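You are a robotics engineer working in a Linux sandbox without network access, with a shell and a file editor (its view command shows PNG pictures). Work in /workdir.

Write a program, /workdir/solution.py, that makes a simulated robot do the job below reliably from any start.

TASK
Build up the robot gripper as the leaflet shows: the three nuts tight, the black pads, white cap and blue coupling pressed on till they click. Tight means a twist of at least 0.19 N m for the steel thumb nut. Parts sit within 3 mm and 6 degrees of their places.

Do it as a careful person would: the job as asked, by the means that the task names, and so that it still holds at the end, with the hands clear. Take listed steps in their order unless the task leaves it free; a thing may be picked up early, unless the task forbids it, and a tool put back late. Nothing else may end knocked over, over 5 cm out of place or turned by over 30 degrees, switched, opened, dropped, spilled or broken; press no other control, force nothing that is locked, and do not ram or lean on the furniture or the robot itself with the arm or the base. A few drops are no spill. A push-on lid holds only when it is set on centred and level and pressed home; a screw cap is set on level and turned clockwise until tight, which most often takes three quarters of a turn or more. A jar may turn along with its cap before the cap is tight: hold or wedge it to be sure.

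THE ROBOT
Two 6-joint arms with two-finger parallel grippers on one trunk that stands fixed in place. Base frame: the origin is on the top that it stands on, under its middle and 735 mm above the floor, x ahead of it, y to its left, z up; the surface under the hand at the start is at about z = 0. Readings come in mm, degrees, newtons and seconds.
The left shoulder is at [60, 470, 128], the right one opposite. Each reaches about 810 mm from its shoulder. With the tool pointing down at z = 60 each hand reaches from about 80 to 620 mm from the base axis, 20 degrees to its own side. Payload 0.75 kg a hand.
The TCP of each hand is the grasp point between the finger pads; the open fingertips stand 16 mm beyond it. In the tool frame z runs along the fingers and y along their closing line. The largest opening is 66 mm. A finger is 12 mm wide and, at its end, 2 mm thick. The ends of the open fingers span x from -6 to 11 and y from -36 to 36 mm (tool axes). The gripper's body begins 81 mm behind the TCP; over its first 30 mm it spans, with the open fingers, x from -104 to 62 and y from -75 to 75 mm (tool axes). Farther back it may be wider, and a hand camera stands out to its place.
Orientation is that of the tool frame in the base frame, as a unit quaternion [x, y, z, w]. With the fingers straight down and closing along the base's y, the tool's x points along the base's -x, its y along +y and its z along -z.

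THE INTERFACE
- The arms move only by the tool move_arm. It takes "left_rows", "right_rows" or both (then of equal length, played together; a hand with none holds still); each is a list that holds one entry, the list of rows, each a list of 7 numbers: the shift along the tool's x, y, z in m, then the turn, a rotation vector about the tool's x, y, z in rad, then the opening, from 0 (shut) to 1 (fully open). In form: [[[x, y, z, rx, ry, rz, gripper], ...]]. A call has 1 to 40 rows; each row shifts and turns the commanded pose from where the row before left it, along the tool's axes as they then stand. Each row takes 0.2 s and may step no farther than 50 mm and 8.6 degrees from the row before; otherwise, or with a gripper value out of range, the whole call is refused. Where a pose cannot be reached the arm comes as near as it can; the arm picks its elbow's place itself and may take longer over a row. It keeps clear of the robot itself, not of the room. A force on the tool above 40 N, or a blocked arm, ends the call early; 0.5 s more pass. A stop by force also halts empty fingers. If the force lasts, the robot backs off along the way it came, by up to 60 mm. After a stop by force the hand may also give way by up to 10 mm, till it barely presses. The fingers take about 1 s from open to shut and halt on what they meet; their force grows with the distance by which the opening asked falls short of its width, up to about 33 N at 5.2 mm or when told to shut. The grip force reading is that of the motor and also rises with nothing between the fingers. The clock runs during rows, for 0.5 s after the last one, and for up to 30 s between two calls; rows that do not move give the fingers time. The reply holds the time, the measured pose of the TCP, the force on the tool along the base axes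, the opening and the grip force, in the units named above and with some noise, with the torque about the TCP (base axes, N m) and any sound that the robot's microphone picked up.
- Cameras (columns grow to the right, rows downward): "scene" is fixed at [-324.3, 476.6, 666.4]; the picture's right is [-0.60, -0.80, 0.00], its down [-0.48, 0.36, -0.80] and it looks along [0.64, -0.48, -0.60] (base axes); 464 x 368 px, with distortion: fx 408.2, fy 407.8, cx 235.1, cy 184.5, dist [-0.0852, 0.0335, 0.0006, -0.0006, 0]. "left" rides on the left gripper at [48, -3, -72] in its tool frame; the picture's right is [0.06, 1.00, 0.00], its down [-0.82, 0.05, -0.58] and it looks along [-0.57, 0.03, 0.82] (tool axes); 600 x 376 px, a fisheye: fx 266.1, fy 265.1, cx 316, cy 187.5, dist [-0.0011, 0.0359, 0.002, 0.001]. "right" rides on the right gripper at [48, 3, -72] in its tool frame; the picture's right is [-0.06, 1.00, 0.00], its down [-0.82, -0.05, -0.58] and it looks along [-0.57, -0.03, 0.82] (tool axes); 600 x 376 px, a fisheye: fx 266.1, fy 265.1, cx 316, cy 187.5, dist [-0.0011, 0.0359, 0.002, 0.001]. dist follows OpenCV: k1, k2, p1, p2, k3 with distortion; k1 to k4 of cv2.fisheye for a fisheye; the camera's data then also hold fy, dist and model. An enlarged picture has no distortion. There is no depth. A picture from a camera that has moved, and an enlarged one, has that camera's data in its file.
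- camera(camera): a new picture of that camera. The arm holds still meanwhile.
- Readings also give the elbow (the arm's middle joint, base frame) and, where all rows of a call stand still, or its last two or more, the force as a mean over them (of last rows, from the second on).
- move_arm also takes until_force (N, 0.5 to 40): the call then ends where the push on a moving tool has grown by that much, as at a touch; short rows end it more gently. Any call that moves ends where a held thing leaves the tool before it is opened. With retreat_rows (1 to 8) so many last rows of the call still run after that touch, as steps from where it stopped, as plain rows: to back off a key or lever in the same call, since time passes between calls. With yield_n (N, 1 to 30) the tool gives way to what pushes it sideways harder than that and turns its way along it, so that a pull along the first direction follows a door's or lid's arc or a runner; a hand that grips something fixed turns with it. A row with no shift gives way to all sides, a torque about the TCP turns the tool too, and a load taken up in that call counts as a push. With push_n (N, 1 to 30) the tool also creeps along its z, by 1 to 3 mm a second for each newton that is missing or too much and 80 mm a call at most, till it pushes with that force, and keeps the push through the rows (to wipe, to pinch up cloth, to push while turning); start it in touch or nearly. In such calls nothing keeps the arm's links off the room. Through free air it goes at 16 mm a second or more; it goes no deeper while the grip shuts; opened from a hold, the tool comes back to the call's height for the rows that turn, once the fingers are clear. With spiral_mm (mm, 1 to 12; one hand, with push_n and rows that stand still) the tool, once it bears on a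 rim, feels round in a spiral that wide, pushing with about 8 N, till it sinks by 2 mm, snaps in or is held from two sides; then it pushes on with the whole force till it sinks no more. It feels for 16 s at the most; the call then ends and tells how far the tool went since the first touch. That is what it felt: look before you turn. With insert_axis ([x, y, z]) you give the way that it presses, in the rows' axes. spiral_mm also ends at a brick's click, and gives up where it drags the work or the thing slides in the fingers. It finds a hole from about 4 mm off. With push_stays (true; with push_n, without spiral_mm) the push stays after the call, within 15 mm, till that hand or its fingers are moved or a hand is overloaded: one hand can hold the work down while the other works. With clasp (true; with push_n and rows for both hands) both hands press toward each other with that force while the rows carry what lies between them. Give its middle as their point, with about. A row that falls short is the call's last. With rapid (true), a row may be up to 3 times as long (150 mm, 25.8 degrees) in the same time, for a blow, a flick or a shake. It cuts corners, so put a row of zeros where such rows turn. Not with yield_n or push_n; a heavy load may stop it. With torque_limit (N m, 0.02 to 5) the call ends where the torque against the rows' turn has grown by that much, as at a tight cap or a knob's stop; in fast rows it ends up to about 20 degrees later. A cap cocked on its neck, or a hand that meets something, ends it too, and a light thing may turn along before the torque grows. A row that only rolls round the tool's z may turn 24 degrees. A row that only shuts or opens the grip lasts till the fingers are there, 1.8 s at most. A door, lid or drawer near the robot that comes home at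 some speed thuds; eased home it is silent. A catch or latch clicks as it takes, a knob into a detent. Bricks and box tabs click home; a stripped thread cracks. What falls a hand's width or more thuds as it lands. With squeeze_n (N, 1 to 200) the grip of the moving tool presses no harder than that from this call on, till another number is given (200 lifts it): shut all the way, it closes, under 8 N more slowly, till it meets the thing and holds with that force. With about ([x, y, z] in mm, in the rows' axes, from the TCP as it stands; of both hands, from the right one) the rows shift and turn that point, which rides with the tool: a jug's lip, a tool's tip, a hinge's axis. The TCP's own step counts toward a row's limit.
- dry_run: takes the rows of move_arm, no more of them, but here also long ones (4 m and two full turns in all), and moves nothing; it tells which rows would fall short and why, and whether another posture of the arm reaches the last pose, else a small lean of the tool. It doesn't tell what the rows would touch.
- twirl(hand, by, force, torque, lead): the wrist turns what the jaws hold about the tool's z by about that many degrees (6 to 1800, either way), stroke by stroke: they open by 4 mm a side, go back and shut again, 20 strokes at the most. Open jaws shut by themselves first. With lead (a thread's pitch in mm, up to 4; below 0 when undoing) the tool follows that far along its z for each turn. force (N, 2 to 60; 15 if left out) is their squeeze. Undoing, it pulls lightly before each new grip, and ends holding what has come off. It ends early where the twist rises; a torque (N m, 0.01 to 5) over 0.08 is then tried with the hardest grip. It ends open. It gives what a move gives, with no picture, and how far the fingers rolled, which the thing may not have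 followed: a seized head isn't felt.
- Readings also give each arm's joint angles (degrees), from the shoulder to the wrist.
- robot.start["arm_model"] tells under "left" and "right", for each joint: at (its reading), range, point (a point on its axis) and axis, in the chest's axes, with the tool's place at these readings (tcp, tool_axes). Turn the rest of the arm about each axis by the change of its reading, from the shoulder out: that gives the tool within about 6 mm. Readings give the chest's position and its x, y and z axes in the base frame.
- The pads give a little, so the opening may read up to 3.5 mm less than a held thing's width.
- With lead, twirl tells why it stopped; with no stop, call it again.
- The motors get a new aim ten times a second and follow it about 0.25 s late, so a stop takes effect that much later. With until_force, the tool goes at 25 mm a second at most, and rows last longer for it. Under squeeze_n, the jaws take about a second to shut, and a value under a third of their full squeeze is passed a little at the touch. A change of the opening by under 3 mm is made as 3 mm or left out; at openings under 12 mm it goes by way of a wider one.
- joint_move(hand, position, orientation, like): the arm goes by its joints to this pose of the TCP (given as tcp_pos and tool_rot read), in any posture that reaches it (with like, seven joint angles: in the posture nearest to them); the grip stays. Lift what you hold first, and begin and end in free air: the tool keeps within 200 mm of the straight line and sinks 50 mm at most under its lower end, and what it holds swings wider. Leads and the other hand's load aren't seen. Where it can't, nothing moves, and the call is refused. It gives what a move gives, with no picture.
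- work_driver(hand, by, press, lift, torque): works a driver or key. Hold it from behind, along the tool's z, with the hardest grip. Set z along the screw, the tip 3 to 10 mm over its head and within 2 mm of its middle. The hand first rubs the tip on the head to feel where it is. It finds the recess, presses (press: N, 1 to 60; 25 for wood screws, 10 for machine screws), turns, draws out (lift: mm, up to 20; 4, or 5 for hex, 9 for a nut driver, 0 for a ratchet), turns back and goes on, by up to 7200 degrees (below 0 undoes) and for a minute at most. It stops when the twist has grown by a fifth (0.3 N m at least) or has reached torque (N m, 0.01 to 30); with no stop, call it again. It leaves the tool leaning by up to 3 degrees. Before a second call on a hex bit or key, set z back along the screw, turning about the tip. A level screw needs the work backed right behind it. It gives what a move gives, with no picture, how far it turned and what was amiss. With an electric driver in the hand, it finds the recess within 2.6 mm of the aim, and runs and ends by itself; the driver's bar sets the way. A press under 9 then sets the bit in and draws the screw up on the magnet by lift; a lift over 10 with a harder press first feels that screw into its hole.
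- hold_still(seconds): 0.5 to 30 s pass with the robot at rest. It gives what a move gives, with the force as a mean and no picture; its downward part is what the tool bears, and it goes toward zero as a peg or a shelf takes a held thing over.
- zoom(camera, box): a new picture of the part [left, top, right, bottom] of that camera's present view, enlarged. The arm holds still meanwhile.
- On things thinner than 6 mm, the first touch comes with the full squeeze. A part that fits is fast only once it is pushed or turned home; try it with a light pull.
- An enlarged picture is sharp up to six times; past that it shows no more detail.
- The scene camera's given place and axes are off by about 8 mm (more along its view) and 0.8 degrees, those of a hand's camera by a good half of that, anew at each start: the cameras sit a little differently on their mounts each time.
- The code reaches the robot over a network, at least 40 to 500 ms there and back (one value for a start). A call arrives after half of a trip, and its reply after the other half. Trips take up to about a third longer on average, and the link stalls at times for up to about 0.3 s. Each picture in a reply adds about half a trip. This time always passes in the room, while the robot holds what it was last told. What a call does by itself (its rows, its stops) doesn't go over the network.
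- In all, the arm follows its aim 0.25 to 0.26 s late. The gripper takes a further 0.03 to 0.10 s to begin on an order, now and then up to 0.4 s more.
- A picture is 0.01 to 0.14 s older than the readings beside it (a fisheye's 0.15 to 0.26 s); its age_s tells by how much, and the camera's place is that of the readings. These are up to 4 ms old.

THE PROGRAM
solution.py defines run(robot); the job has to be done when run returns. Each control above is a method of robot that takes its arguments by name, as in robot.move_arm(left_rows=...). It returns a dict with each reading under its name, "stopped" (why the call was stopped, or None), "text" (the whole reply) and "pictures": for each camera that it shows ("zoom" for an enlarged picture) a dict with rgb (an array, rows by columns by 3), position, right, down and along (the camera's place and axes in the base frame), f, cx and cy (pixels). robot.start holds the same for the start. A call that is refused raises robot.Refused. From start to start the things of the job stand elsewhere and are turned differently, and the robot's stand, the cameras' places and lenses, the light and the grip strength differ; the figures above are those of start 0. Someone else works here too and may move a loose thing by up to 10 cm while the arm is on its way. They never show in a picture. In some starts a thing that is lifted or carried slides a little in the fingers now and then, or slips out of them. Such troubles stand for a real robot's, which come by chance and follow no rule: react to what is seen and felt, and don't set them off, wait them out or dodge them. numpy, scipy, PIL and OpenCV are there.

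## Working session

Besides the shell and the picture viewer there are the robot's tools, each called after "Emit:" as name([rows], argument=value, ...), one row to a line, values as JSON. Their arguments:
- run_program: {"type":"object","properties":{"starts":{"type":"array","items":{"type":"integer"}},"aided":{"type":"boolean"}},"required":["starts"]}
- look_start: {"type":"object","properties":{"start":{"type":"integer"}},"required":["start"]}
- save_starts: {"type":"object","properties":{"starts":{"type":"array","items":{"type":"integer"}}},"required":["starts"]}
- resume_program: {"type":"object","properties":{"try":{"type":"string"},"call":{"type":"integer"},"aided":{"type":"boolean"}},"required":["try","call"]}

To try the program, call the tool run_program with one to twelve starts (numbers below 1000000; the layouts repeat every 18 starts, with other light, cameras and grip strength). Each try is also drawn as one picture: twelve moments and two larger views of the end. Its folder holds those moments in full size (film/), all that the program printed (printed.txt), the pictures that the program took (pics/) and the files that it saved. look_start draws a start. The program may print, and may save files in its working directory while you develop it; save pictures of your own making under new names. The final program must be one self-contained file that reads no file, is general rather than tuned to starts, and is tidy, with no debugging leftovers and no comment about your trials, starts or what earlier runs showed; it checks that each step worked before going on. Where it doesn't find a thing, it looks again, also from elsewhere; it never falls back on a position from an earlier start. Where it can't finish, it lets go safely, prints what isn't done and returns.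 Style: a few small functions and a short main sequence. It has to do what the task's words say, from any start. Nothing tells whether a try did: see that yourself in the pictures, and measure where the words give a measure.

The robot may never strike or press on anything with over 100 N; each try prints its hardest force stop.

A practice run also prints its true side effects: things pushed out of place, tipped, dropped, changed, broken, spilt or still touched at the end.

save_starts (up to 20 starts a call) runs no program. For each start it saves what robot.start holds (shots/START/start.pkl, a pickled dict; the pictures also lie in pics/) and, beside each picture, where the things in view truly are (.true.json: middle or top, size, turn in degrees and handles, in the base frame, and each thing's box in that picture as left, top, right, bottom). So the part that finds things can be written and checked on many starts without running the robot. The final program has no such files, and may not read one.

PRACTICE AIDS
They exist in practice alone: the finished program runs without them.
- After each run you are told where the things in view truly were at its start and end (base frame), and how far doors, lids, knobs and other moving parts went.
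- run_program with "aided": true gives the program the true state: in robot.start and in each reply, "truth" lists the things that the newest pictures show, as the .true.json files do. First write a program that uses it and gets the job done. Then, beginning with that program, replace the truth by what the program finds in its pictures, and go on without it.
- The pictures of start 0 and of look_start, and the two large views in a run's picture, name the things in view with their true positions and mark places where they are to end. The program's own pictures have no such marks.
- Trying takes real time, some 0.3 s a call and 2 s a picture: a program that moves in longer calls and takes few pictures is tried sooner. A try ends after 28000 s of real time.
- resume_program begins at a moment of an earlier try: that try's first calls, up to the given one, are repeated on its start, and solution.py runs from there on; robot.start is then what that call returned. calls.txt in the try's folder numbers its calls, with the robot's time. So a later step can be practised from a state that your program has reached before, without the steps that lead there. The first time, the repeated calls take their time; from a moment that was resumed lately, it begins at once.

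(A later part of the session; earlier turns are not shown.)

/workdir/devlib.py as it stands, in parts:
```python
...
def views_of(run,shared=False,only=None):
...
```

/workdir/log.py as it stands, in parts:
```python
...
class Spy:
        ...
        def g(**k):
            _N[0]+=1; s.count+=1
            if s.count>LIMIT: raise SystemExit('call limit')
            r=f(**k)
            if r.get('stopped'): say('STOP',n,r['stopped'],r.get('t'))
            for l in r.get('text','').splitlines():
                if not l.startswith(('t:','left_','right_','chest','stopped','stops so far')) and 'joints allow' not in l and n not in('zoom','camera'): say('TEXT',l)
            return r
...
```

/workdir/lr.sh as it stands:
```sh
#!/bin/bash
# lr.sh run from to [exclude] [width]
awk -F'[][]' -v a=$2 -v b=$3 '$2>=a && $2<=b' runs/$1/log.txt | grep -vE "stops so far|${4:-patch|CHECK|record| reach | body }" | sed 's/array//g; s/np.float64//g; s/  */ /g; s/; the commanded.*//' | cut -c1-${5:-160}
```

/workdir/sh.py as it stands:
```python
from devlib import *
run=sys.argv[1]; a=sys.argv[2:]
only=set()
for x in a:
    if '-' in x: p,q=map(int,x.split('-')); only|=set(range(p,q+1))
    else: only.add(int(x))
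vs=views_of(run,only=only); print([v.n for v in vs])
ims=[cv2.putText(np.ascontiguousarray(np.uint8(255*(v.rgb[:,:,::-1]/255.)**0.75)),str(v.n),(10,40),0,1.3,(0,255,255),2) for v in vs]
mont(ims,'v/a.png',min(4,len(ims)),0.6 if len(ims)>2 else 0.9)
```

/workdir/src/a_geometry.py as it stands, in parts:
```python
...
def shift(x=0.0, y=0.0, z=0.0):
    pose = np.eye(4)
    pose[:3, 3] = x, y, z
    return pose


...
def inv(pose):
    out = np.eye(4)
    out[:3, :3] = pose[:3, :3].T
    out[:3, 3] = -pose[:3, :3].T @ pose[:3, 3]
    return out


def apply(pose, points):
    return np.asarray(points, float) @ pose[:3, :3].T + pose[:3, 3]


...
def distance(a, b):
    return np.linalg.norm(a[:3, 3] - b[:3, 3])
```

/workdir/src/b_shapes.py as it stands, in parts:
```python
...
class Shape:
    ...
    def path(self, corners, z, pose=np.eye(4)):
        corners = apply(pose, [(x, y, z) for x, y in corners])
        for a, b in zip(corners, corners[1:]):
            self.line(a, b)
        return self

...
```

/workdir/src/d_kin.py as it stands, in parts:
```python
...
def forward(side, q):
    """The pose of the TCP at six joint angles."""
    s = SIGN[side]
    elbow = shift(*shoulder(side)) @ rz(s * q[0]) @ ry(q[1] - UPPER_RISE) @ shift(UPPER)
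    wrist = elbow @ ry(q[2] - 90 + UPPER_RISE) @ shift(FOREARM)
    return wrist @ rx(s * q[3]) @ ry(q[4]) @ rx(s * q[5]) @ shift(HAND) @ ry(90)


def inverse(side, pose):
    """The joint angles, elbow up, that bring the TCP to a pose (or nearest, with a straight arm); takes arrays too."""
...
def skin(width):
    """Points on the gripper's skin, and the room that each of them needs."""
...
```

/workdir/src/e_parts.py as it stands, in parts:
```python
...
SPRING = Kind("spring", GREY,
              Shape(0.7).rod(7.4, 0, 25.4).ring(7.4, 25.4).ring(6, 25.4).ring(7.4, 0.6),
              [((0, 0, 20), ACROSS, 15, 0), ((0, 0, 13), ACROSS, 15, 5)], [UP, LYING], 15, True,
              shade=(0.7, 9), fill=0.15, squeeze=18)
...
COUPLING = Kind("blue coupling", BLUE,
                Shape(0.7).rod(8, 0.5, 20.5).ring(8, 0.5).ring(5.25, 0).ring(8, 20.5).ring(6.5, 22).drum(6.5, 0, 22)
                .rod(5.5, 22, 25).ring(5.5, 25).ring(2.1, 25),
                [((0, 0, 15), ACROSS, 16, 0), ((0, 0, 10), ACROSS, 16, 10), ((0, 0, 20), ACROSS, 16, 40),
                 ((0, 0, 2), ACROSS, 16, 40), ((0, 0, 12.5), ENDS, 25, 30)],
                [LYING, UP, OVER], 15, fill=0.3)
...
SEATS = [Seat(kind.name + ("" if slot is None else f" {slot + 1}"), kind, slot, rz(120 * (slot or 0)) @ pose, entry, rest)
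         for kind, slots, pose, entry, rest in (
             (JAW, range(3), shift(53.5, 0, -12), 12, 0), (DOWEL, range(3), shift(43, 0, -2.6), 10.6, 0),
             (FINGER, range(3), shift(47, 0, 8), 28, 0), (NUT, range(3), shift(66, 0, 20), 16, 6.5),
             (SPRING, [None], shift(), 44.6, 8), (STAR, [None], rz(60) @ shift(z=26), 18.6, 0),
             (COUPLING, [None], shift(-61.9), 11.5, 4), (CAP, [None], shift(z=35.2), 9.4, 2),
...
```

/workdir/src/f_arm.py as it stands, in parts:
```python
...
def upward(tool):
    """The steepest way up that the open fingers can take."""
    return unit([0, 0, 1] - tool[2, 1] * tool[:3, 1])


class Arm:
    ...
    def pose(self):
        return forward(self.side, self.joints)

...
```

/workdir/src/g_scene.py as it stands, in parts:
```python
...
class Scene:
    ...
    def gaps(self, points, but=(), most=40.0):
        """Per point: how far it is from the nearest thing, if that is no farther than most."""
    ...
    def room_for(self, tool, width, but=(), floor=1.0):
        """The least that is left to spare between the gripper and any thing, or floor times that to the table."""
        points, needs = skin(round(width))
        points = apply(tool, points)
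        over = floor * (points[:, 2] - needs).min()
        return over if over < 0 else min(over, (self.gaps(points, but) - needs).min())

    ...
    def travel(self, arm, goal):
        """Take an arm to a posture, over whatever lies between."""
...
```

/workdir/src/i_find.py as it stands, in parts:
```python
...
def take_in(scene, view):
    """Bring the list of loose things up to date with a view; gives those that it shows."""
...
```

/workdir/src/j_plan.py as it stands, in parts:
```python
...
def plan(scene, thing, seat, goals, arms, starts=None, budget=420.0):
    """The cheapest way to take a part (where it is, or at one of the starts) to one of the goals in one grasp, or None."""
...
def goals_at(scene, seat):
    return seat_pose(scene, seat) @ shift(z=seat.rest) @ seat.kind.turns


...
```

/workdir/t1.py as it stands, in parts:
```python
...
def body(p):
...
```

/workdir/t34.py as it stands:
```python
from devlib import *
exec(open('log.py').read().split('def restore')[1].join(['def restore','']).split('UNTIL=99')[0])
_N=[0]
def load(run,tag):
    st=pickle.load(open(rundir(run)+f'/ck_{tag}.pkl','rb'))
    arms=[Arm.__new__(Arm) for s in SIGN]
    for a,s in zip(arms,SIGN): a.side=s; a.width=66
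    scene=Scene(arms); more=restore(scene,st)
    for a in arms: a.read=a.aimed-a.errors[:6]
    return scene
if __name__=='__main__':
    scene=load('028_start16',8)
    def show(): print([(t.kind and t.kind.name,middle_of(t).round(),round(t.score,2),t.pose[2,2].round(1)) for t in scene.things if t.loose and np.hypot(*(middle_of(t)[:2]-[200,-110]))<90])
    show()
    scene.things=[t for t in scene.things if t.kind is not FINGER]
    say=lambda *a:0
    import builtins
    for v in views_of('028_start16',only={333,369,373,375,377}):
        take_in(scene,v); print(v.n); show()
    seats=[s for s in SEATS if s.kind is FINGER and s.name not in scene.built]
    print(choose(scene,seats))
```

View /workdir/v/a.png

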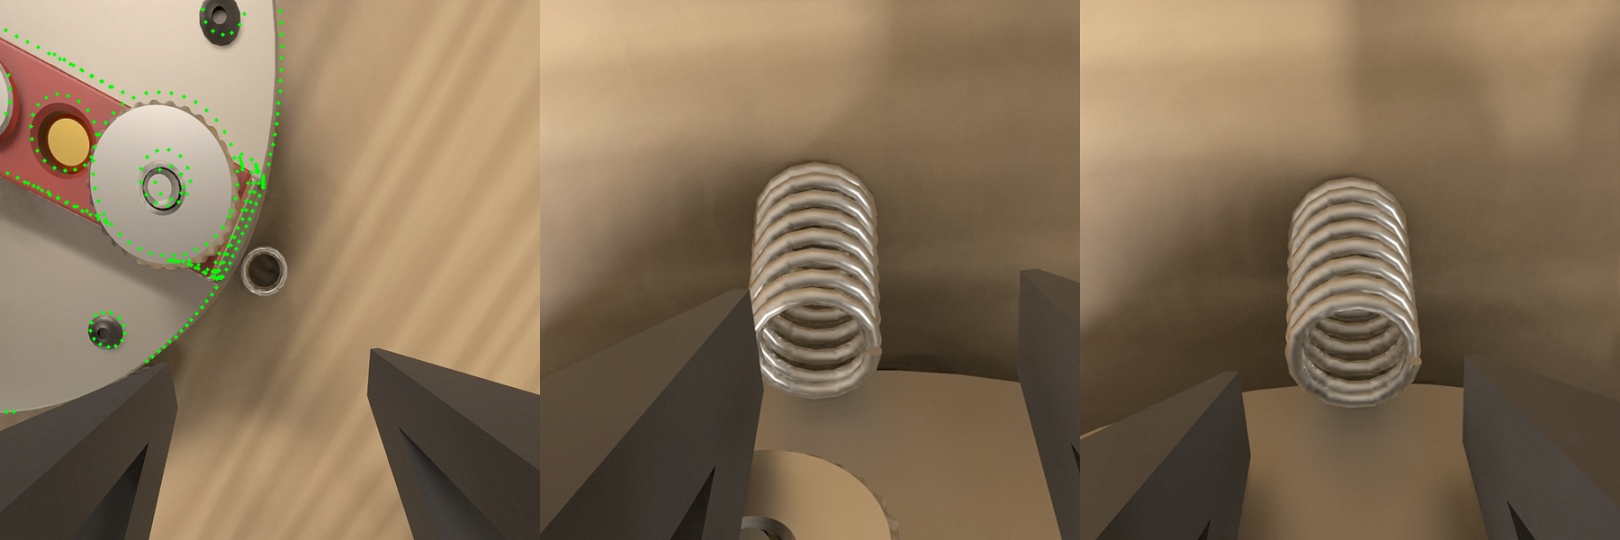

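```bash
cd /workdir && cat > t36.py <<'E'
from t34 import *
scene=load('028_start2',12); arm=scene.arms[1]
vs={v.n:v for v in views_of('028_start2',only={776,779,784,814})}
def fake_follow(path,**k):
    for q in path:
        T=forward('right',q); print(T[:3,3].round(),q.round(), [round(scene.room_for(T,w),1) for w in (arm.width,arm.opening)])
    arm.read=path[-1]-arm.errors[:6]; arm.aimed=path[-1]
arm.follow=fake_follow; arm.adrift=False; arm.kind=None
scene.things=[t for t in scene.things if t.kind is not SPRING]
arm.read=vs[776].read; arm.width=vs[776].width; arm.opening=46
scene.travel(arm,vs[779].read+arm.errors[:6])
print()
arm.opening=23; arm.width=vs[779].width
T=vs[814].tool
scene.travel(arm,inverse('right',shift(*17*upward(T))@T))
E
python3 t36.py
```

```text
[248. -76. 135.] [ 64.  16.  86.   0.  77. -99.] [np.float64(24.8), np.float64(24.8)]
[248. -76. 140.] [ 64.  16.  86.   0.  78. -99.] [np.float64(24.9), np.float64(24.9)]
[251. -75. 140.] [ 64.  16.  85.   1.  78. -93.] [np.float64(24.9), np.float64(24.9)]
[255. -73. 140.] [ 63.  17.  84.   1.  78. -86.] [np.float64(24.9), np.float64(24.9)]
[259. -71. 140.] [ 63.  18.  83.   2.  78. -80.] [np.float64(24.9), np.float64(24.9)]
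[262. -70. 141.] [ 62.  18.  82.   2.  78. -74.] [np.float64(24.9), np.float64(24.9)]
[266. -68. 141.] [ 62.  19.  82.   2.  78. -68.] [np.float64(24.9), np.float64(24.9)]
[270. -67. 141.] [ 61.  19.  81.   3.  79. -62.] [np.float64(24.9), np.float64(24.9)]
[274. -65. 141.] [ 61.  20.  80.   3.  79. -55.] [np.float64(24.9), np.float64(24.9)]
[277. -64. 141.] [ 60.  20.  79.   4.  79. -49.] [np.float64(24.9), np.float64(24.9)]
[281. -62. 141.] [ 60.  21.  79.   4.  79. -43.] [np.float64(24.9), np.float64(24.9)]
[285. -61. 141.] [ 59.  21.  78.   5.  79. -37.] [np.float64(24.9), np.float64(24.9)]
[289. -60. 141.] [ 59.  22.  77.   5.  79. -30.] [np.float64(24.9), np.float64(24.9)]
[293. -59. 141.] [ 58.  22.  76.   5.  80. -24.] [np.float64(24.9), np.float64(24.9)]
[297. -58. 141.] [ 58.  23.  75.   6.  80. -18.] [np.float64(24.9), np.float64(24.9)]
[301. -57. 141.] [ 57.  23.  75.   6.  80. -12.] [np.float64(24.9), np.float64(24.9)]
[305. -56. 141.] [57. 24. 74.  7. 80. -6.] [np.float64(24.9), np.float64(24.9)]
[309. -55. 141.] [56. 24. 73.  7. 80.  1.] [np.float64(24.9), np.float64(24.9)]
[313. -54. 141.] [56. 25. 72.  7. 80.  7.] [np.float64(24.9), np.float64(24.9)]
[317. -53. 141.] [55. 25. 72.  8. 81. 13.] [np.float64(24.9), np.float64(24.9)]
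[321. -52. 141.] [55. 26. 71.  8. 81. 19.] [np.float64(24.9), np.float64(24.9)]
[325. -51. 141.] [54. 26. 70.  9. 81. 26.] [np.float64(24.9), np.float64(24.9)]
[330. -51. 141.] [54. 27. 69.  9. 81. 32.] [np.float64(24.9), np.float64(24.9)]
[334. -50. 141.] [53. 27. 68.  9. 81. 38.] [np.float64(24.9), np.float64(24.9)]
[338. -50. 141.] [53. 28. 68. 10. 81. 44.] [np.float64(24.9), np.float64(24.9)]
[342. -49. 141.] [52. 28. 67. 10. 81. 50.] [np.float64(24.9), np.float64(24.9)]
[346. -49. 141.] [52. 29. 66. 11. 82. 57.] [np.float64(24.9), np.float64(24.9)]
[351. -48. 141.] [51. 29. 65. 11. 82. 63.] [np.float64(24.9), np.float64(24.9)]
[355. -48. 141.] [51. 30. 64. 11. 82. 69.] [np.float64(24.9), np.float64(24.9)]
[359. -48. 141.] [50. 30. 64. 12. 82. 75.] [np.float64(24.9), np.float64(24.9)]
[363. -47. 140.] [50. 31. 63. 12. 82. 82.] [np.float64(24.9), np.float64(24.9)]
[368. -47. 140.] [49. 31. 62. 13. 82. 88.] [np.float64(24.9), np.float64(24.9)]
[372. -47. 140.] [49. 32. 61. 13. 83. 94.] [np.float64(24.9), np.float64(24.9)]
[376. -47. 140.] [ 48.  32.  61.  13.  83. 100.] [np.float64(24.9), np.float64(24.9)]
[380. -47. 140.] [ 48.  33.  60.  14.  83. 106.] [np.float64(24.9), np.float64(24.9)]
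[381. -47. 122.] [ 48.  33.  62.  14.  80. 106.] [np.float64(17.1), np.float64(17.6)]
[381. -47. 111.] [ 48.  34.  64.  14.  78. 105.] [np.float64(17.0), np.float64(17.5)]
[380. -47. 105.] [ 48.  34.  65.  14.  77. 105.] [np.float64(16.8), np.float64(17.7)]
[380. -47. 105.] [ 48.  34.  65.  14.  77. 105.] [np.float64(16.8), np.float64(17.7)]

[380. -47. 106.] [ 48.  34.  65.  14.  77. 105.] [np.float64(16.8), np.float64(14.8)]
[380. -47. 110.] [ 48.  34.  64.  14.  78. 105.] [np.float64(17.1), np.float64(16.6)]
[380. -46. 110.] [48. 34. 64. 14. 79. 98.] [np.float64(18.4), np.float64(17.2)]
[380. -46. 110.] [48. 34. 63. 14. 79. 92.] [np.float64(19.9), np.float64(17.5)]
[379. -45. 110.] [48. 35. 62. 14. 80. 85.] [np.float64(21.4), np.float64(17.4)]
[379. -44. 110.] [48. 35. 61. 14. 81. 79.] [np.float64(20.1), np.float64(17.2)]
[379. -43. 110.] [48. 36. 60. 14. 82. 72.] [np.float64(17.1), np.float64(15.2)]
[378. -42. 110.] [48. 36. 59. 14. 82. 65.] [np.float64(14.3), np.float64(13.1)]
[378. -41. 110.] [48. 37. 59. 14. 83. 59.] [np.float64(11.6), np.float64(11.2)]
[377. -41. 110.] [48. 37. 58. 14. 84. 52.] [np.float64(9.1), np.float64(9.2)]
[377. -40. 110.] [49. 38. 57. 14. 85. 45.] [np.float64(7.1), np.float64(7.4)]
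[377. -39. 110.] [49. 38. 56. 14. 85. 39.] [np.float64(6.3), np.float64(6.3)]
[376. -39. 110.] [49. 39. 55. 14. 86. 32.] [np.float64(5.9), np.float64(5.3)]
[376. -38. 110.] [49. 39. 55. 14. 87. 26.] [np.float64(6.0), np.float64(5.3)]
[375. -37. 110.] [49. 39. 54. 14. 88. 19.] [np.float64(5.8), np.float64(5.1)]
[375. -37. 110.] [49. 40. 53. 14. 88. 12.] [np.float64(5.6), np.float64(4.9)]
[374. -36. 110.] [49. 40. 52. 14. 89.  6.] [np.float64(5.8), np.float64(4.7)]
[374. -36. 110.] [49. 41. 51. 14. 90. -1.] [np.float64(5.9), np.float64(4.6)]
[373. -35. 110.] [49. 41. 50. 13. 91. -8.] [np.float64(5.7), np.float64(4.7)]
[373. -35. 110.] [ 49.  42.  50.  13.  91. -14.] [np.float64(5.7), np.float64(4.3)]
[372. -34. 110.] [ 49.  42.  49.  13.  92. -21.] [np.float64(5.8), np.float64(4.2)]
[372. -34. 110.] [ 50.  43.  48.  13.  93. -27.] [np.float64(5.7), np.float64(4.3)]
[371. -33. 110.] [ 50.  43.  47.  13.  94. -34.] [np.float64(5.5), np.float64(4.3)]
[370. -33. 110.] [ 50.  44.  46.  13.  95. -41.] [np.float64(5.6), np.float64(4.3)]
[370. -32. 110.] [ 50.  44.  46.  13.  95. -47.] [np.float64(5.5), np.float64(4.2)]
[369. -32. 110.] [ 50.  45.  45.  13.  96. -54.] [np.float64(5.7), np.float64(4.2)]
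[369. -32. 110.] [ 50.  45.  44.  13.  97. -61.] [np.float64(5.5), np.float64(4.4)]
[368. -32. 110.] [ 50.  45.  43.  13.  98. -67.] [np.float64(6.5), np.float64(4.9)]
[367. -31. 110.] [ 50.  46.  42.  13.  98. -74.] [np.float64(8.4), np.float64(5.5)]
[367. -31. 110.] [ 50.  46.  42.  13.  99. -81.] [np.float64(9.9), np.float64(6.5)]
[366. -31. 110.] [ 50.  47.  41.  13. 100. -87.] [np.float64(11.5), np.float64(7.5)]
[365. -31. 110.] [ 50.  47.  40.  13. 101. -94.] [np.float64(11.0), np.float64(6.5)]
[365. -31. 110.] [  51.   48.   39.   13.  101. -100.] [np.float64(8.4), np.float64(4.4)]
[364. -30. 110.] [  51.   48.   38.   13.  102. -107.] [np.float64(6.0), np.float64(2.3)]
[363. -30. 110.] [  51.   49.   37.   13.  103. -114.] [np.float64(3.4), np.float64(1.4)]
[362. -30. 110.] [  51.   49.   37.   13.  104. -120.] [np.float64(1.5), np.float64(1.6)]
[362. -30. 110.] [  51.   50.   36.   13.  104. -127.] [np.float64(1.8), np.float64(0.9)]
[365. -27.  87.] [  51.   51.   37.   13.  101. -128.] [np.float64(0.4), np.float64(-0.8)]
[366. -25.  72.] [  51.   52.   38.   13.   99. -128.] [np.float64(0.9), np.float64(0.9)]
[367. -24.  64.] [  51.   52.   39.   13.   98. -128.] [np.float64(1.6), np.float64(1.5)]
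[367. -24.  64.] [  51.   52.   39.   13.   98. -128.] [np.float64(1.6), np.float64(1.5)]
```

```bash
cd /workdir && head -12 runs/029_start2/printed.txt | cut -c1-110; ./lr.sh 028_start5 585 615 "CHECK|patch|body" 170; echo; ./lr.sh 028_start8 528 556 "CHECK|patch|body" 170
```

```text
depth 12 w 23 dir (1, 0) post at [14.8   0.32  3.14] lag [ 1.18 -0.34  1.77] [-5.0, -10.0, -1.1]
depth 12 w 23 dir (1, 0) post at [13.92 -7.13  4.2 ] lag [ 2.07 -0.87  0.64] [-5.0, -9.1, -2.3]
depth 12 w 24 dir (1, 0) post at [ -9.8  -17.45   5.62] lag [ 7.38  1.6  -1.05] [-11.3, -22.2, 4.5]
depth 12 w 23 dir (1, 0) post at [ 14.56 -23.83   6.57] lag [ 1.46 -0.14 -1.72] [-4.3, -11.1, -3.0]
depth 12 w 23 dir (1, 0) post at [-9.91 14.41  6.02] lag [ 7.54  1.47 -1.52] [-10.2, -18.7, 1.2]
depth 12 w 23 dir (-1, 0) post at [ 14.65 -16.11   2.31] lag [-6.51  0.22  2.38] [9.4, 19.0, -1.0]
depth 12 w 23 dir (-1, 0) post at [13.92 14.55  6.99] lag [-5.73  1.33 -2.33] [10.4, 17.1, 0.4]
depth 12 w 23 dir (0, 1) post at [  3.39 -20.24   7.4 ] lag [-0.24  7.19 -2.77] [2.8, 9.6, -0.5]
depth 12 w 23 dir (0, -1) post at [ 0.58 21.63  5.25] lag [ 2.57 -5.58 -0.66] [-3.5, -9.0, -2.5]
depth 26 w 23 dir (1, 0) post at [12.68  0.45 -7.71] lag [ 3.29 -0.49 -1.55] [-5.1, -9.4, -1.9]
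depth 26 w 23 dir (1, 0) post at [13.88 -7.06 -7.61] lag [ 2.13 -0.96 -1.57] [-4.1, -8.3, -1.5]
depth 26 w 24 dir (1, 0) post at [-15.02 -14.82  -8.93] lag [ 6.95 -0.97 -0.51] [-9.6, -18.8, 2.1]
[585] reach [-0.83 -0.33 -1.3 ] 0.27
[586] reach [-0.33 -0.13 -1.4 ] 0.31
[593] inspect [-0.4 -0.44 2.44 0.35 -0.28 -0. ] 0.79 0.78 28
[593] regrip [ 1.34 -1.73 -3.42]
[594] reach [ 0.53 -0.12 0.37] 0.29
[601] inspect [-0.18 -0.17 -1.25 0.1 -0.1 -0. ] 0.56 0.88 27
[601] regrip [-2.06 -1.57 -2.97]
[602] reach [-0.98 0.43 -0.79] 0.25
[603] reach [ 1.42 -0.47 -0.37] 0.19
[604] reach [ 0.42 -0.07 0.81] 0.2
[610] STOP move_arm stopped in row 24 (right hand): the force on the tool passed its limit at 54 N (the readings are from after the stop)
[610] MISHAP stopped in row 24 (right hand): the force on the tool passed its limit at 54 N (the readings are from after the stop)

[528] reach [ 0.26 -0.61 -1.55] 0.25
[535] inspect [-0.3 0.05 2.67 -0.09 -0.41 0. ] 0.8 0.74 27
[535] regrip [ 0.06 -1.59 -3.8 ]
[536] reach [-0.13 -1.59 -0.61] 0.43
[537] reach [ 0.46 0.43 -0.15] 0.24
[544] inspect [-0.25 0.14 1.8 -0.27 -0.28 0. ] 0.78 0.75 28
[544] regrip [ 0.54 -0.72 -2.82]
[545] reach [ 0.53 0.49 -1.37] 0.16
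[551] STOP move_arm stopped in row 24 (right hand): the force on the tool passed its limit at 54 N (the readings are from after the stop)
[551] MISHAP stopped in row 24 (right hand): the force on the tool passed its limit at 54 N (the readings are from after the stop)
```

```bash
cd /workdir && for s in 0 1 2 4 5 6 7 8 9 11 13; do echo "start $s: $(grep -E 'BLOCKED|MISHAP|==' runs/028_start$s/log.txt | awk '/==/{n=$3" "$4} /BLOCKED/{printf "%s B(%s) ",$1,n} /MISHAP/{printf "%s M(%s:%s %s %s %s) ",$1,n,$5,$6,$7,$8}' | cut -c1-420)"; done
```

```text
start 0: [318] M(red finger:have not got round) [792] M(blue coupling:row 6 (right hand):) [801] M(blue coupling:row 7 (right hand):) [896] B(black pad) [905] B(black pad) [915] B(black pad) [928] B(black pad) [949] B(black pad) [950] M(black pad:does not go into) [993] B(black pad) 
start 1: [90] B(base jaw) [100] B(base jaw) [123] M(base jaw:row 27 (left hand):) 
start 2: [162] M(brass dowel:is not where it) [247] B(brass dowel) [268] M(red finger:does not show under) [794] M(spring spring:have not got round) [804] M(spring spring:does not show under) [1069] M(black pad:does not show in) [1177] M(black pad:does not show in) [1251] M(black pad:does not show in) 
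start 4: [257] B(brass dowel) 
start 5: [221] B(brass dowel) [610] M(thumb nut:row 24 (right hand):) 
start 6: 
start 7: [186] M(brass dowel:is not where it) 
start 8: [93] B(base jaw) [360] M(thumb nut:does not show under) [551] M(thumb nut:row 24 (right hand):) 
start 9: [309] M(red finger:does not show under) [668] M(thumb nut:row 5 (right hand):) 
start 11: [887] M(white cap:have not closed on) [943] B(black pad) 
start 13: [388] B(thumb nut) 
```

```bash
cd /workdir && ./lr.sh 028_start0 880 1003 "CHECK|patch|body|reach|record" 150 | cut -c1-150
```

```text
[881] shut 15.3 of 16.5 32.8 off [0.27 0.16 0.93]
[883] held [(([-0.06, 0.18, -0.76, -0.14, 0.04, 0.16]), 0.73), (([ 0.31, -0.04, -1.3 , -0.07, -0.03, 0.1 ]), 0.81)]
[886] held [(([ 0.04, -0.09, -0.06, 0.05, -0.37, -0.06]), 0.75), (([-2.78, -0.24, 3.9 , 0.2 , -0.76, -0.25]), 0.7)]
[887] off [-0.75 0.93 8.38 -0.23 0.09 0.05]
[892] held [(([-0.01, -0.23, -0.02, 0.1 , -0.11, -0.13]), 0.86), (([-0.8 , -0.34, 1.11, 0.15, -0.21, -0.2 ]), 0.85)]
[893] off [-0.09 -0.66 4.07 -0.25 -0.17 0.1 ]
[894] lower 6.6 [ 0.28 -1.57 9.6 -0.28 -0.42] [1.6, 0.6, 3.3] False
[895] lower 0.5 [ 0.38 -1.83 9.44 -0.06 -1.09] [-0.2, -3.1, 10.4] False
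[896] push [ 1.43 0.5 12.32] 120.2 [-1.3, -5.2, 13.1] False
[896] BLOCKED
[898] held [(([-0. , 0.06, -0.01, -0.02, 0.05, 0.03]), 0.82), (([-0.73, 0.08, 1.74, 0. , 3.45, -0.01]), 0.87)]
[899] off [-2.1 0.57 5.23 0.35 0.05 -0.04]
[901] held [(([ 0. , -0.18, 0. , 0.07, -0.01, -0.09]), 0.82), (([-0.36, 0.02, 1.23, 0.14, 3.42, -0.18]), 0.88)]
[902] off [-0.29 0.29 3.56 0.02 -0.18 -0.01]
[903] lower 6.6 [ 0.55 -0.9 9.81 -0.1 -0.49] [-0.1, 1.2, 3.4] False
[904] lower 0.5 [ 0.14 -1.4 9.63 0.04 -1.06] [0.5, -4.7, 10.0] False
[905] push [ 1.87 0.42 11.53] 120.1 [-2.9, -9.2, 12.9] False
[905] BLOCKED
[907] held [(([-0. , 0.01, -0.02, -0.05, 0.09, 0.07]), 0.8), (([-0.71, 0.01, 1.68, -0.01, 3.4 , 0. ]), 0.89)]
[908] off [-1.2 -0.51 4.88 0.39 0.06 -0.12]
[911] held [(([ 0.01, 0.01, -0.02, 0. , -0.02, -0. ]), 0.82), (([-1.08, 0.14, 2.23, 0. , 3.29, -0. ]), 0.9)]
[912] off [-0.16 -0.02 3.2 -0.07 -0.15 0.05]
[913] lower 6.6 [ 0.26 -1.18 9.42 -0.06 -0.37] [0.1, -1.4, 3.9] False
[914] lower 0.5 [ 0.09 -1.64 9.23 0.02 -0.88] [-0.9, -3.2, 10.6] False
[915] push [ 1.97 0.06 11.61] 120.1 [-0.7, -7.8, 14.1] False
[915] BLOCKED
[917] held [(([-0.02, -0.03, 0.01, -0.03, 0.08, 0.04]), 0.79), (([ 0.27, 0.23, 0.27, 0.02, 3.32, -0.01]), 0.85)]
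[918] off [-2.52 1.32 4.8 0.51 0.4 -0.29]
[924] held [(([ 0.01, -0.04, -0.02, 0.01, 0.02, -0.01]), 0.79), (([-0.48, 0.19, 1.35, 0.05, 3.23, -0.07]), 0.87)]
[925] off [ 0.21 0.11 4.1 0.21 -0.05 0.03]
[926] lower 6.6 [ 0.94 -1.15 10.07 0.12 -0.44] [1.7, -0.8, 4.3] False
[927] lower 0.5 [ 1.44 -2.18 10. -0.12 -1.09] [1.0, -0.9, 9.3] False
[928] push [ 1.79 1.78 12.66] 120.5 [-1.0, -4.9, 13.8] False
[928] BLOCKED
[930] held [(([ 0.04, 0.12, -0.07, -0.06, 0.02, 0.08]), 0.81), (([-0.21, 0.33, 0.95, -0.08, 3.21, 0.11]), 0.89)]
[931] off [-1.34 1.27 4.73 0.73 0.04 -0.1 ]
[938] held [(([-0.02, -0.11, 0.03, 0.12, -0.01, -0.15]), 0.76), (([-0.72, -0. , 1.7 , 0.13, 3.18, -0.17]), 0.88)]
[939] off [-0.02 -0.93 5.03 -0.39 -0.29 -0.09]
[946] off [-0.01 0.55 3.35 0.07 0.02 0.09]
[947] lower 6.6 [ 0.78 -0.49 10.92 0.08 -0.35] [-0.4, -2.2, 4.5] False
[948] lower 0.5 [ 1.68 -1.69 10.86 0.08 -1.02] [0.2, -1.1, 9.8] False
[949] push [ 0.95 2.53 12.9 ] 121.3 [-0.1, -2.4, 11.4] False
[949] BLOCKED
[950] MISHAP the part does not go into its seat
[953] held [(([ 0.7 , 0.25, -0.1 , -0.25, 0.15, 0.34]), 0.82), (([ 0.71, 0.26, -0.12, -0.25, 0.14, 0.33]), 0.82)]
[960] == black pad black pad 1 left 74 [ 90. -200. 8.15]
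[963] seen 0.89 [ 89.97 -198.86 6.85] left cost 87 g14 w16.5 take 23 tilt 38 open 12 put 51 tilt 52 open 12
[966] closer 0.84 [ 1.95 1.12 -0.47 -0.62 -0.03 -0.8 ] z -2.1
[971] shut 15.3 of 16.5 32.9 off [ 1.78 -0.58 -0.77]
[973] held [(([-1.17, -0.24, -0.33, 0.31, 1.9 , 0.33]), 0.75), (([-1.83, -0. , 1.16, 0.14, 2.8 , 0.18]), 0.82)]
[976] held [(([-0.2 , -0.03, 0.13, 0.11, -0.22, 0.13]), 0.73), (([-0.73, 0.28, 1.79, -0.35, 1.59, -0.37]), 0.86)]
[977] off [-0.4 -0.11 7.19 0.69 -0.89 -0.03]
[982] held [(([-0.15, 0.09, 0.27, 0.29, -0.1 , 0.36]), 0.82), (([-0.55, 0.31, 1.79, -0.51, 2.02, -0.57]), 0.87)]
[983] off [ 0.62 0.42 5.52 -0.99 -0.08 -0.21]
[989] off [-0.13 -0.61 3.41 0.08 -0.32 -0.06]
[990] lower 6.6 [ 0.42 -1.19 11.6 -0.19 0.07] [-1.1, 1.8, 6.5] False
[991] push [ 0.58 -1.18 7.73] 117.7 [0.4, 3.6, 8.7] False
[992] push [-0.04 -1.79 10.13] 117.1 [3.5, -0.3, 12.8] False
[993] push [-0.76 -2.19 12.92] 116.9 [4.7, -1.1, 15.2] False
[993] BLOCKED
[995] held [(([-0.06, 0.03, 0.13, 0.04, 0.14, 0.05]), 0.84), (([-0.4 , 0.17, 1.31, -0.67, 1.6 , -0.78]), 0.88)]
[996] off [-0.59 0.57 6.58 0.3 0.22 -0.1 ]
[1003] held [(([-0. , 0.03, 0.02, -0.04, 0.1 , -0.04]), 0.81), (([-0.35, 0.01, 1.45, -0.26, 2.17, -0.31]), 0.83)]
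```

```bash
cd /workdir && ./lr.sh 028_start0 306 319 "CHECK|patch|body|record" 150;echo; ./lr.sh 028_start0 786 812 "CHECK|patch|body|record" 150; echo; ./lr.sh 028_start9 655 669 "CHECK|patch|body|record" 150; echo;  ./lr.sh 028_start11 876 895 "CHECK|patch|body|record" 150
```

```text
[308] inspect [-0.86 0.26 0.16 -0.18 0.36 -0.2 ] 0.9 0.78 16
[308] == red finger red finger 3 left 94 [334.82 82.16 7.48]
[310] seen 1.0 [337.1 83.53 8.33] left cost 44 g0 w22 take 35 tilt 8 open 5 put 10 tilt 8 open 12
[312] reach [-0.21 -0.34 0.38] 0.26
[313] closer 0.87 [-0.96 -0.18 0.36 -0.02 0.23 -0.02] z 0.2
[314] reach [0.4 0.75 0.94] 0.26
[315] reach [-0.49 0.95 -1.1 ] 0.43
[316] reach [ 0.11 -0.19 0.49] 0.25
[318] MISHAP the fingers have not got round the part

[787] inspect [-0.2 0.04 -0.17 -0.11 -0.94 0.08] 0.87 0.93 33
[787] == blue coupling blue coupling right 233 [ 285.19 -106.15 7.71]
[790] seen 0.68 [ 285.24 -106.52 8.92] right cost 209 g67 w16 take 115 tilt 52 open 5 put 27 tilt 38 open 12
[792] STOP move_arm stopped in row 6 (right hand): the force on the tool passed its limit at 40 N (the readings are from after the stop)
[792] MISHAP stopped in row 6 (right hand): the force on the tool passed its limit at 40 N (the readings are from after the stop)
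[797] == blue coupling blue coupling right 249 [ 285.24 -106.52 8.92]
[799] seen 0.71 [ 285.26 -106.89 9.36] right cost 224 g67 w16 take 129 tilt 52 open 5 put 27 tilt 38 open 12
[801] STOP move_arm stopped in row 7 (right hand): the force on the tool passed its limit at 40 N (the readings are from after the stop)
[801] MISHAP stopped in row 7 (right hand): the force on the tool passed its limit at 40 N (the readings are from after the stop)
[806] == blue coupling blue coupling right 228 [ 285.26 -106.89 9.36]
[808] seen 0.71 [ 284.93 -107.25 8.45] right cost 188 g67 w16 take 69 tilt 38 open 5 put 51 tilt 52 open 12
[811] reach [-1.75 0.29 1.81] 0.18
[812] closer 0.79 [ 0.72 1.53 1.04 -0.59 0.06 0.77] z 0.1

[658] == thumb nut None right 106 [ 171.79 -411.74 7.98]
[660] seen 0.9 [ 171.98 -413.25 7.43] right cost 36 g0 w26 take 21 tilt 30 open 12 put 15 tilt 30 open 12
[662] reach [-0.27 0.39 -0.4 ] 0.31
[663] closer 0.77 [ 0.12 -0.06 -0.08 0.32 0.01 -0.57] z 0.1
[664] reach [ 0.39 0.3 -0.11] 0.21
[666] shut 24.5 of 26 33.4 off [0.88 0.17 0.75]
[668] STOP move_arm stopped in row 5 (right hand): the held thing left the tool
[668] MISHAP stopped in row 5 (right hand): the held thing left the tool

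[877] seen 0.84 [ 96.36 -174.05 7.14] right cost 1 g0 w17 take 0 tilt 0 open 12 put 0 tilt 0 open 12
[879] reach [ 0.74 0.46 -0.75] 0.11
[880] closer 0.79 [ 0.01 -0.29 0.73 -0.11 -0.02 -0.01] z -0.4
[881] reach [ 0.7 1.11 -0.14] 0.13
[882] reach [-0.02 1.87 1.07] 0.19
[883] reach [-1.01 -1.03 0.08] 0.15
[884] reach [-0.08 -0.05 0.48] 0.14
[886] shut 0.0 of 17 25.3 off [-0.75 0.46 -0.3 ]
[887] MISHAP the fingers have not closed on the part
[891] == white cap white cap right 9 [ 82.83 -260.04 6.57]
[893] seen 0.92 [ 83.75 -260.1 7.17] right cost 9 g0 w17 take 5 tilt 8 open 12 put 4 tilt 8 open 12
[895] reach [-0.02 -0.67 -0.85] 0.36
```

```bash
cd /workdir && cat > t37.py <<'E'
from t34 import *
scene=load('028_start0',14); arm=scene.arms[1]
v=views_of('028_start0',only={790})[0]
take_in(scene,v)
thing=[t for t in scene.things if t.kind is COUPLING][0]
seat=[s for s in SEATS if s.kind is COUPLING][0]
way=plan(scene,thing,seat,goals_at(scene,seat),[arm])
tool=way.take.part@way.grasp.tool
print(way.cost,way.take.opening,tool.round(2))
for h in (0,10,20,30,40,50,60):
    T=shift(*h*upward(tool))@tool
    pts,needs=skin(round(way.take.opening)); W=apply(T,pts); g=scene.gaps(W)-needs; k=g.argmin()
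    print(h,round(scene.room_for(T,way.take.opening),1),pts[k],W[k], 'lowest',W[:,2].min(), inverse('right',T))
for name,p in dict(post=[0,0,44.6],nut=[66,0,35],nut2=[-33,57,35],nut3=[-33,-57,35]).items(): print(name,apply(inv(tool)@scene.body.pose,p))
print([(t.kind and t.kind.name,t.pose[:3,3].round()) for t in scene.things if distance(t.pose,tool)<250])
E
python3 t37.py; python3 sh.py 028_start0 790-812
```

```text
   patch 790 [ 286. -107.] 489 blue coupling 0.56 0.89 (np.float64(0.85), 0.74, 1.0)
209.2298070966164 21.0 [[  -0.53   -0.52    0.67  269.88]
 [  -0.32    0.85    0.41 -115.87]
 [  -0.79    0.     -0.62   21.17]
 [   0.      0.      0.      1.  ]]
0 0.5 [ 50. -12. -62.] [ 208.1  -167.54   19.95] lowest 4.0503342468006664 [  74.51   14.38  135.55 -109.31   34.83  143.14]
10 0.6 [-2.2 12.5 16.8] [275.85 -97.61  22.56] lowest 14.05033406852035 [  74.51   12.44  135.39 -106.4    34.19  139.61]
20 0.7 [-2.2 12.5 16.8] [275.85 -97.61  32.56] lowest 24.050333890240033 [  74.51   10.55  135.15 -103.34   33.64  135.92]
30 0.7 [-2.2 12.5 16.8] [275.85 -97.61  42.56] lowest 34.050333711959716 [  74.51    8.71  134.85 -100.16   33.2   132.11]
40 0.2 [-2.2 12.5 16.8] [275.85 -97.61  52.56] lowest 44.05033353367939 [ 74.51   6.93 134.46 -96.87  32.88 128.18]
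50 1.4 [ 1.4 12.5 16.8] [273.96 -98.77  59.73] lowest 54.05033335539908 [ 74.51   5.21 134.01 -93.51  32.69 124.18]
60 4.8 [ 8.6 12.5 16.8] [ 270.17 -101.07   64.06] lowest 64.05033317711877 [ 74.51   3.56 133.48 -90.1   32.62 120.14]
post [-103.8    75.89   -0.02]
nut [-130.94   41.78   50.46]
nut2 [-96.86 141.73   6.88]
nut3 [-60.86  44.12 -39.73]
[(None, array([285., -18.,  58.])), (None, array([ 256., -232.,    0.])), ('black pad', array([ 442., -168.,    8.])), ('white cap', array([180., -74.,   0.])), ('black pad', array([446., -50.,   9.])), ('blue coupling', array([ 296., -100.,    9.]))]
[790, 797, 799, 806, 808, 812]
```

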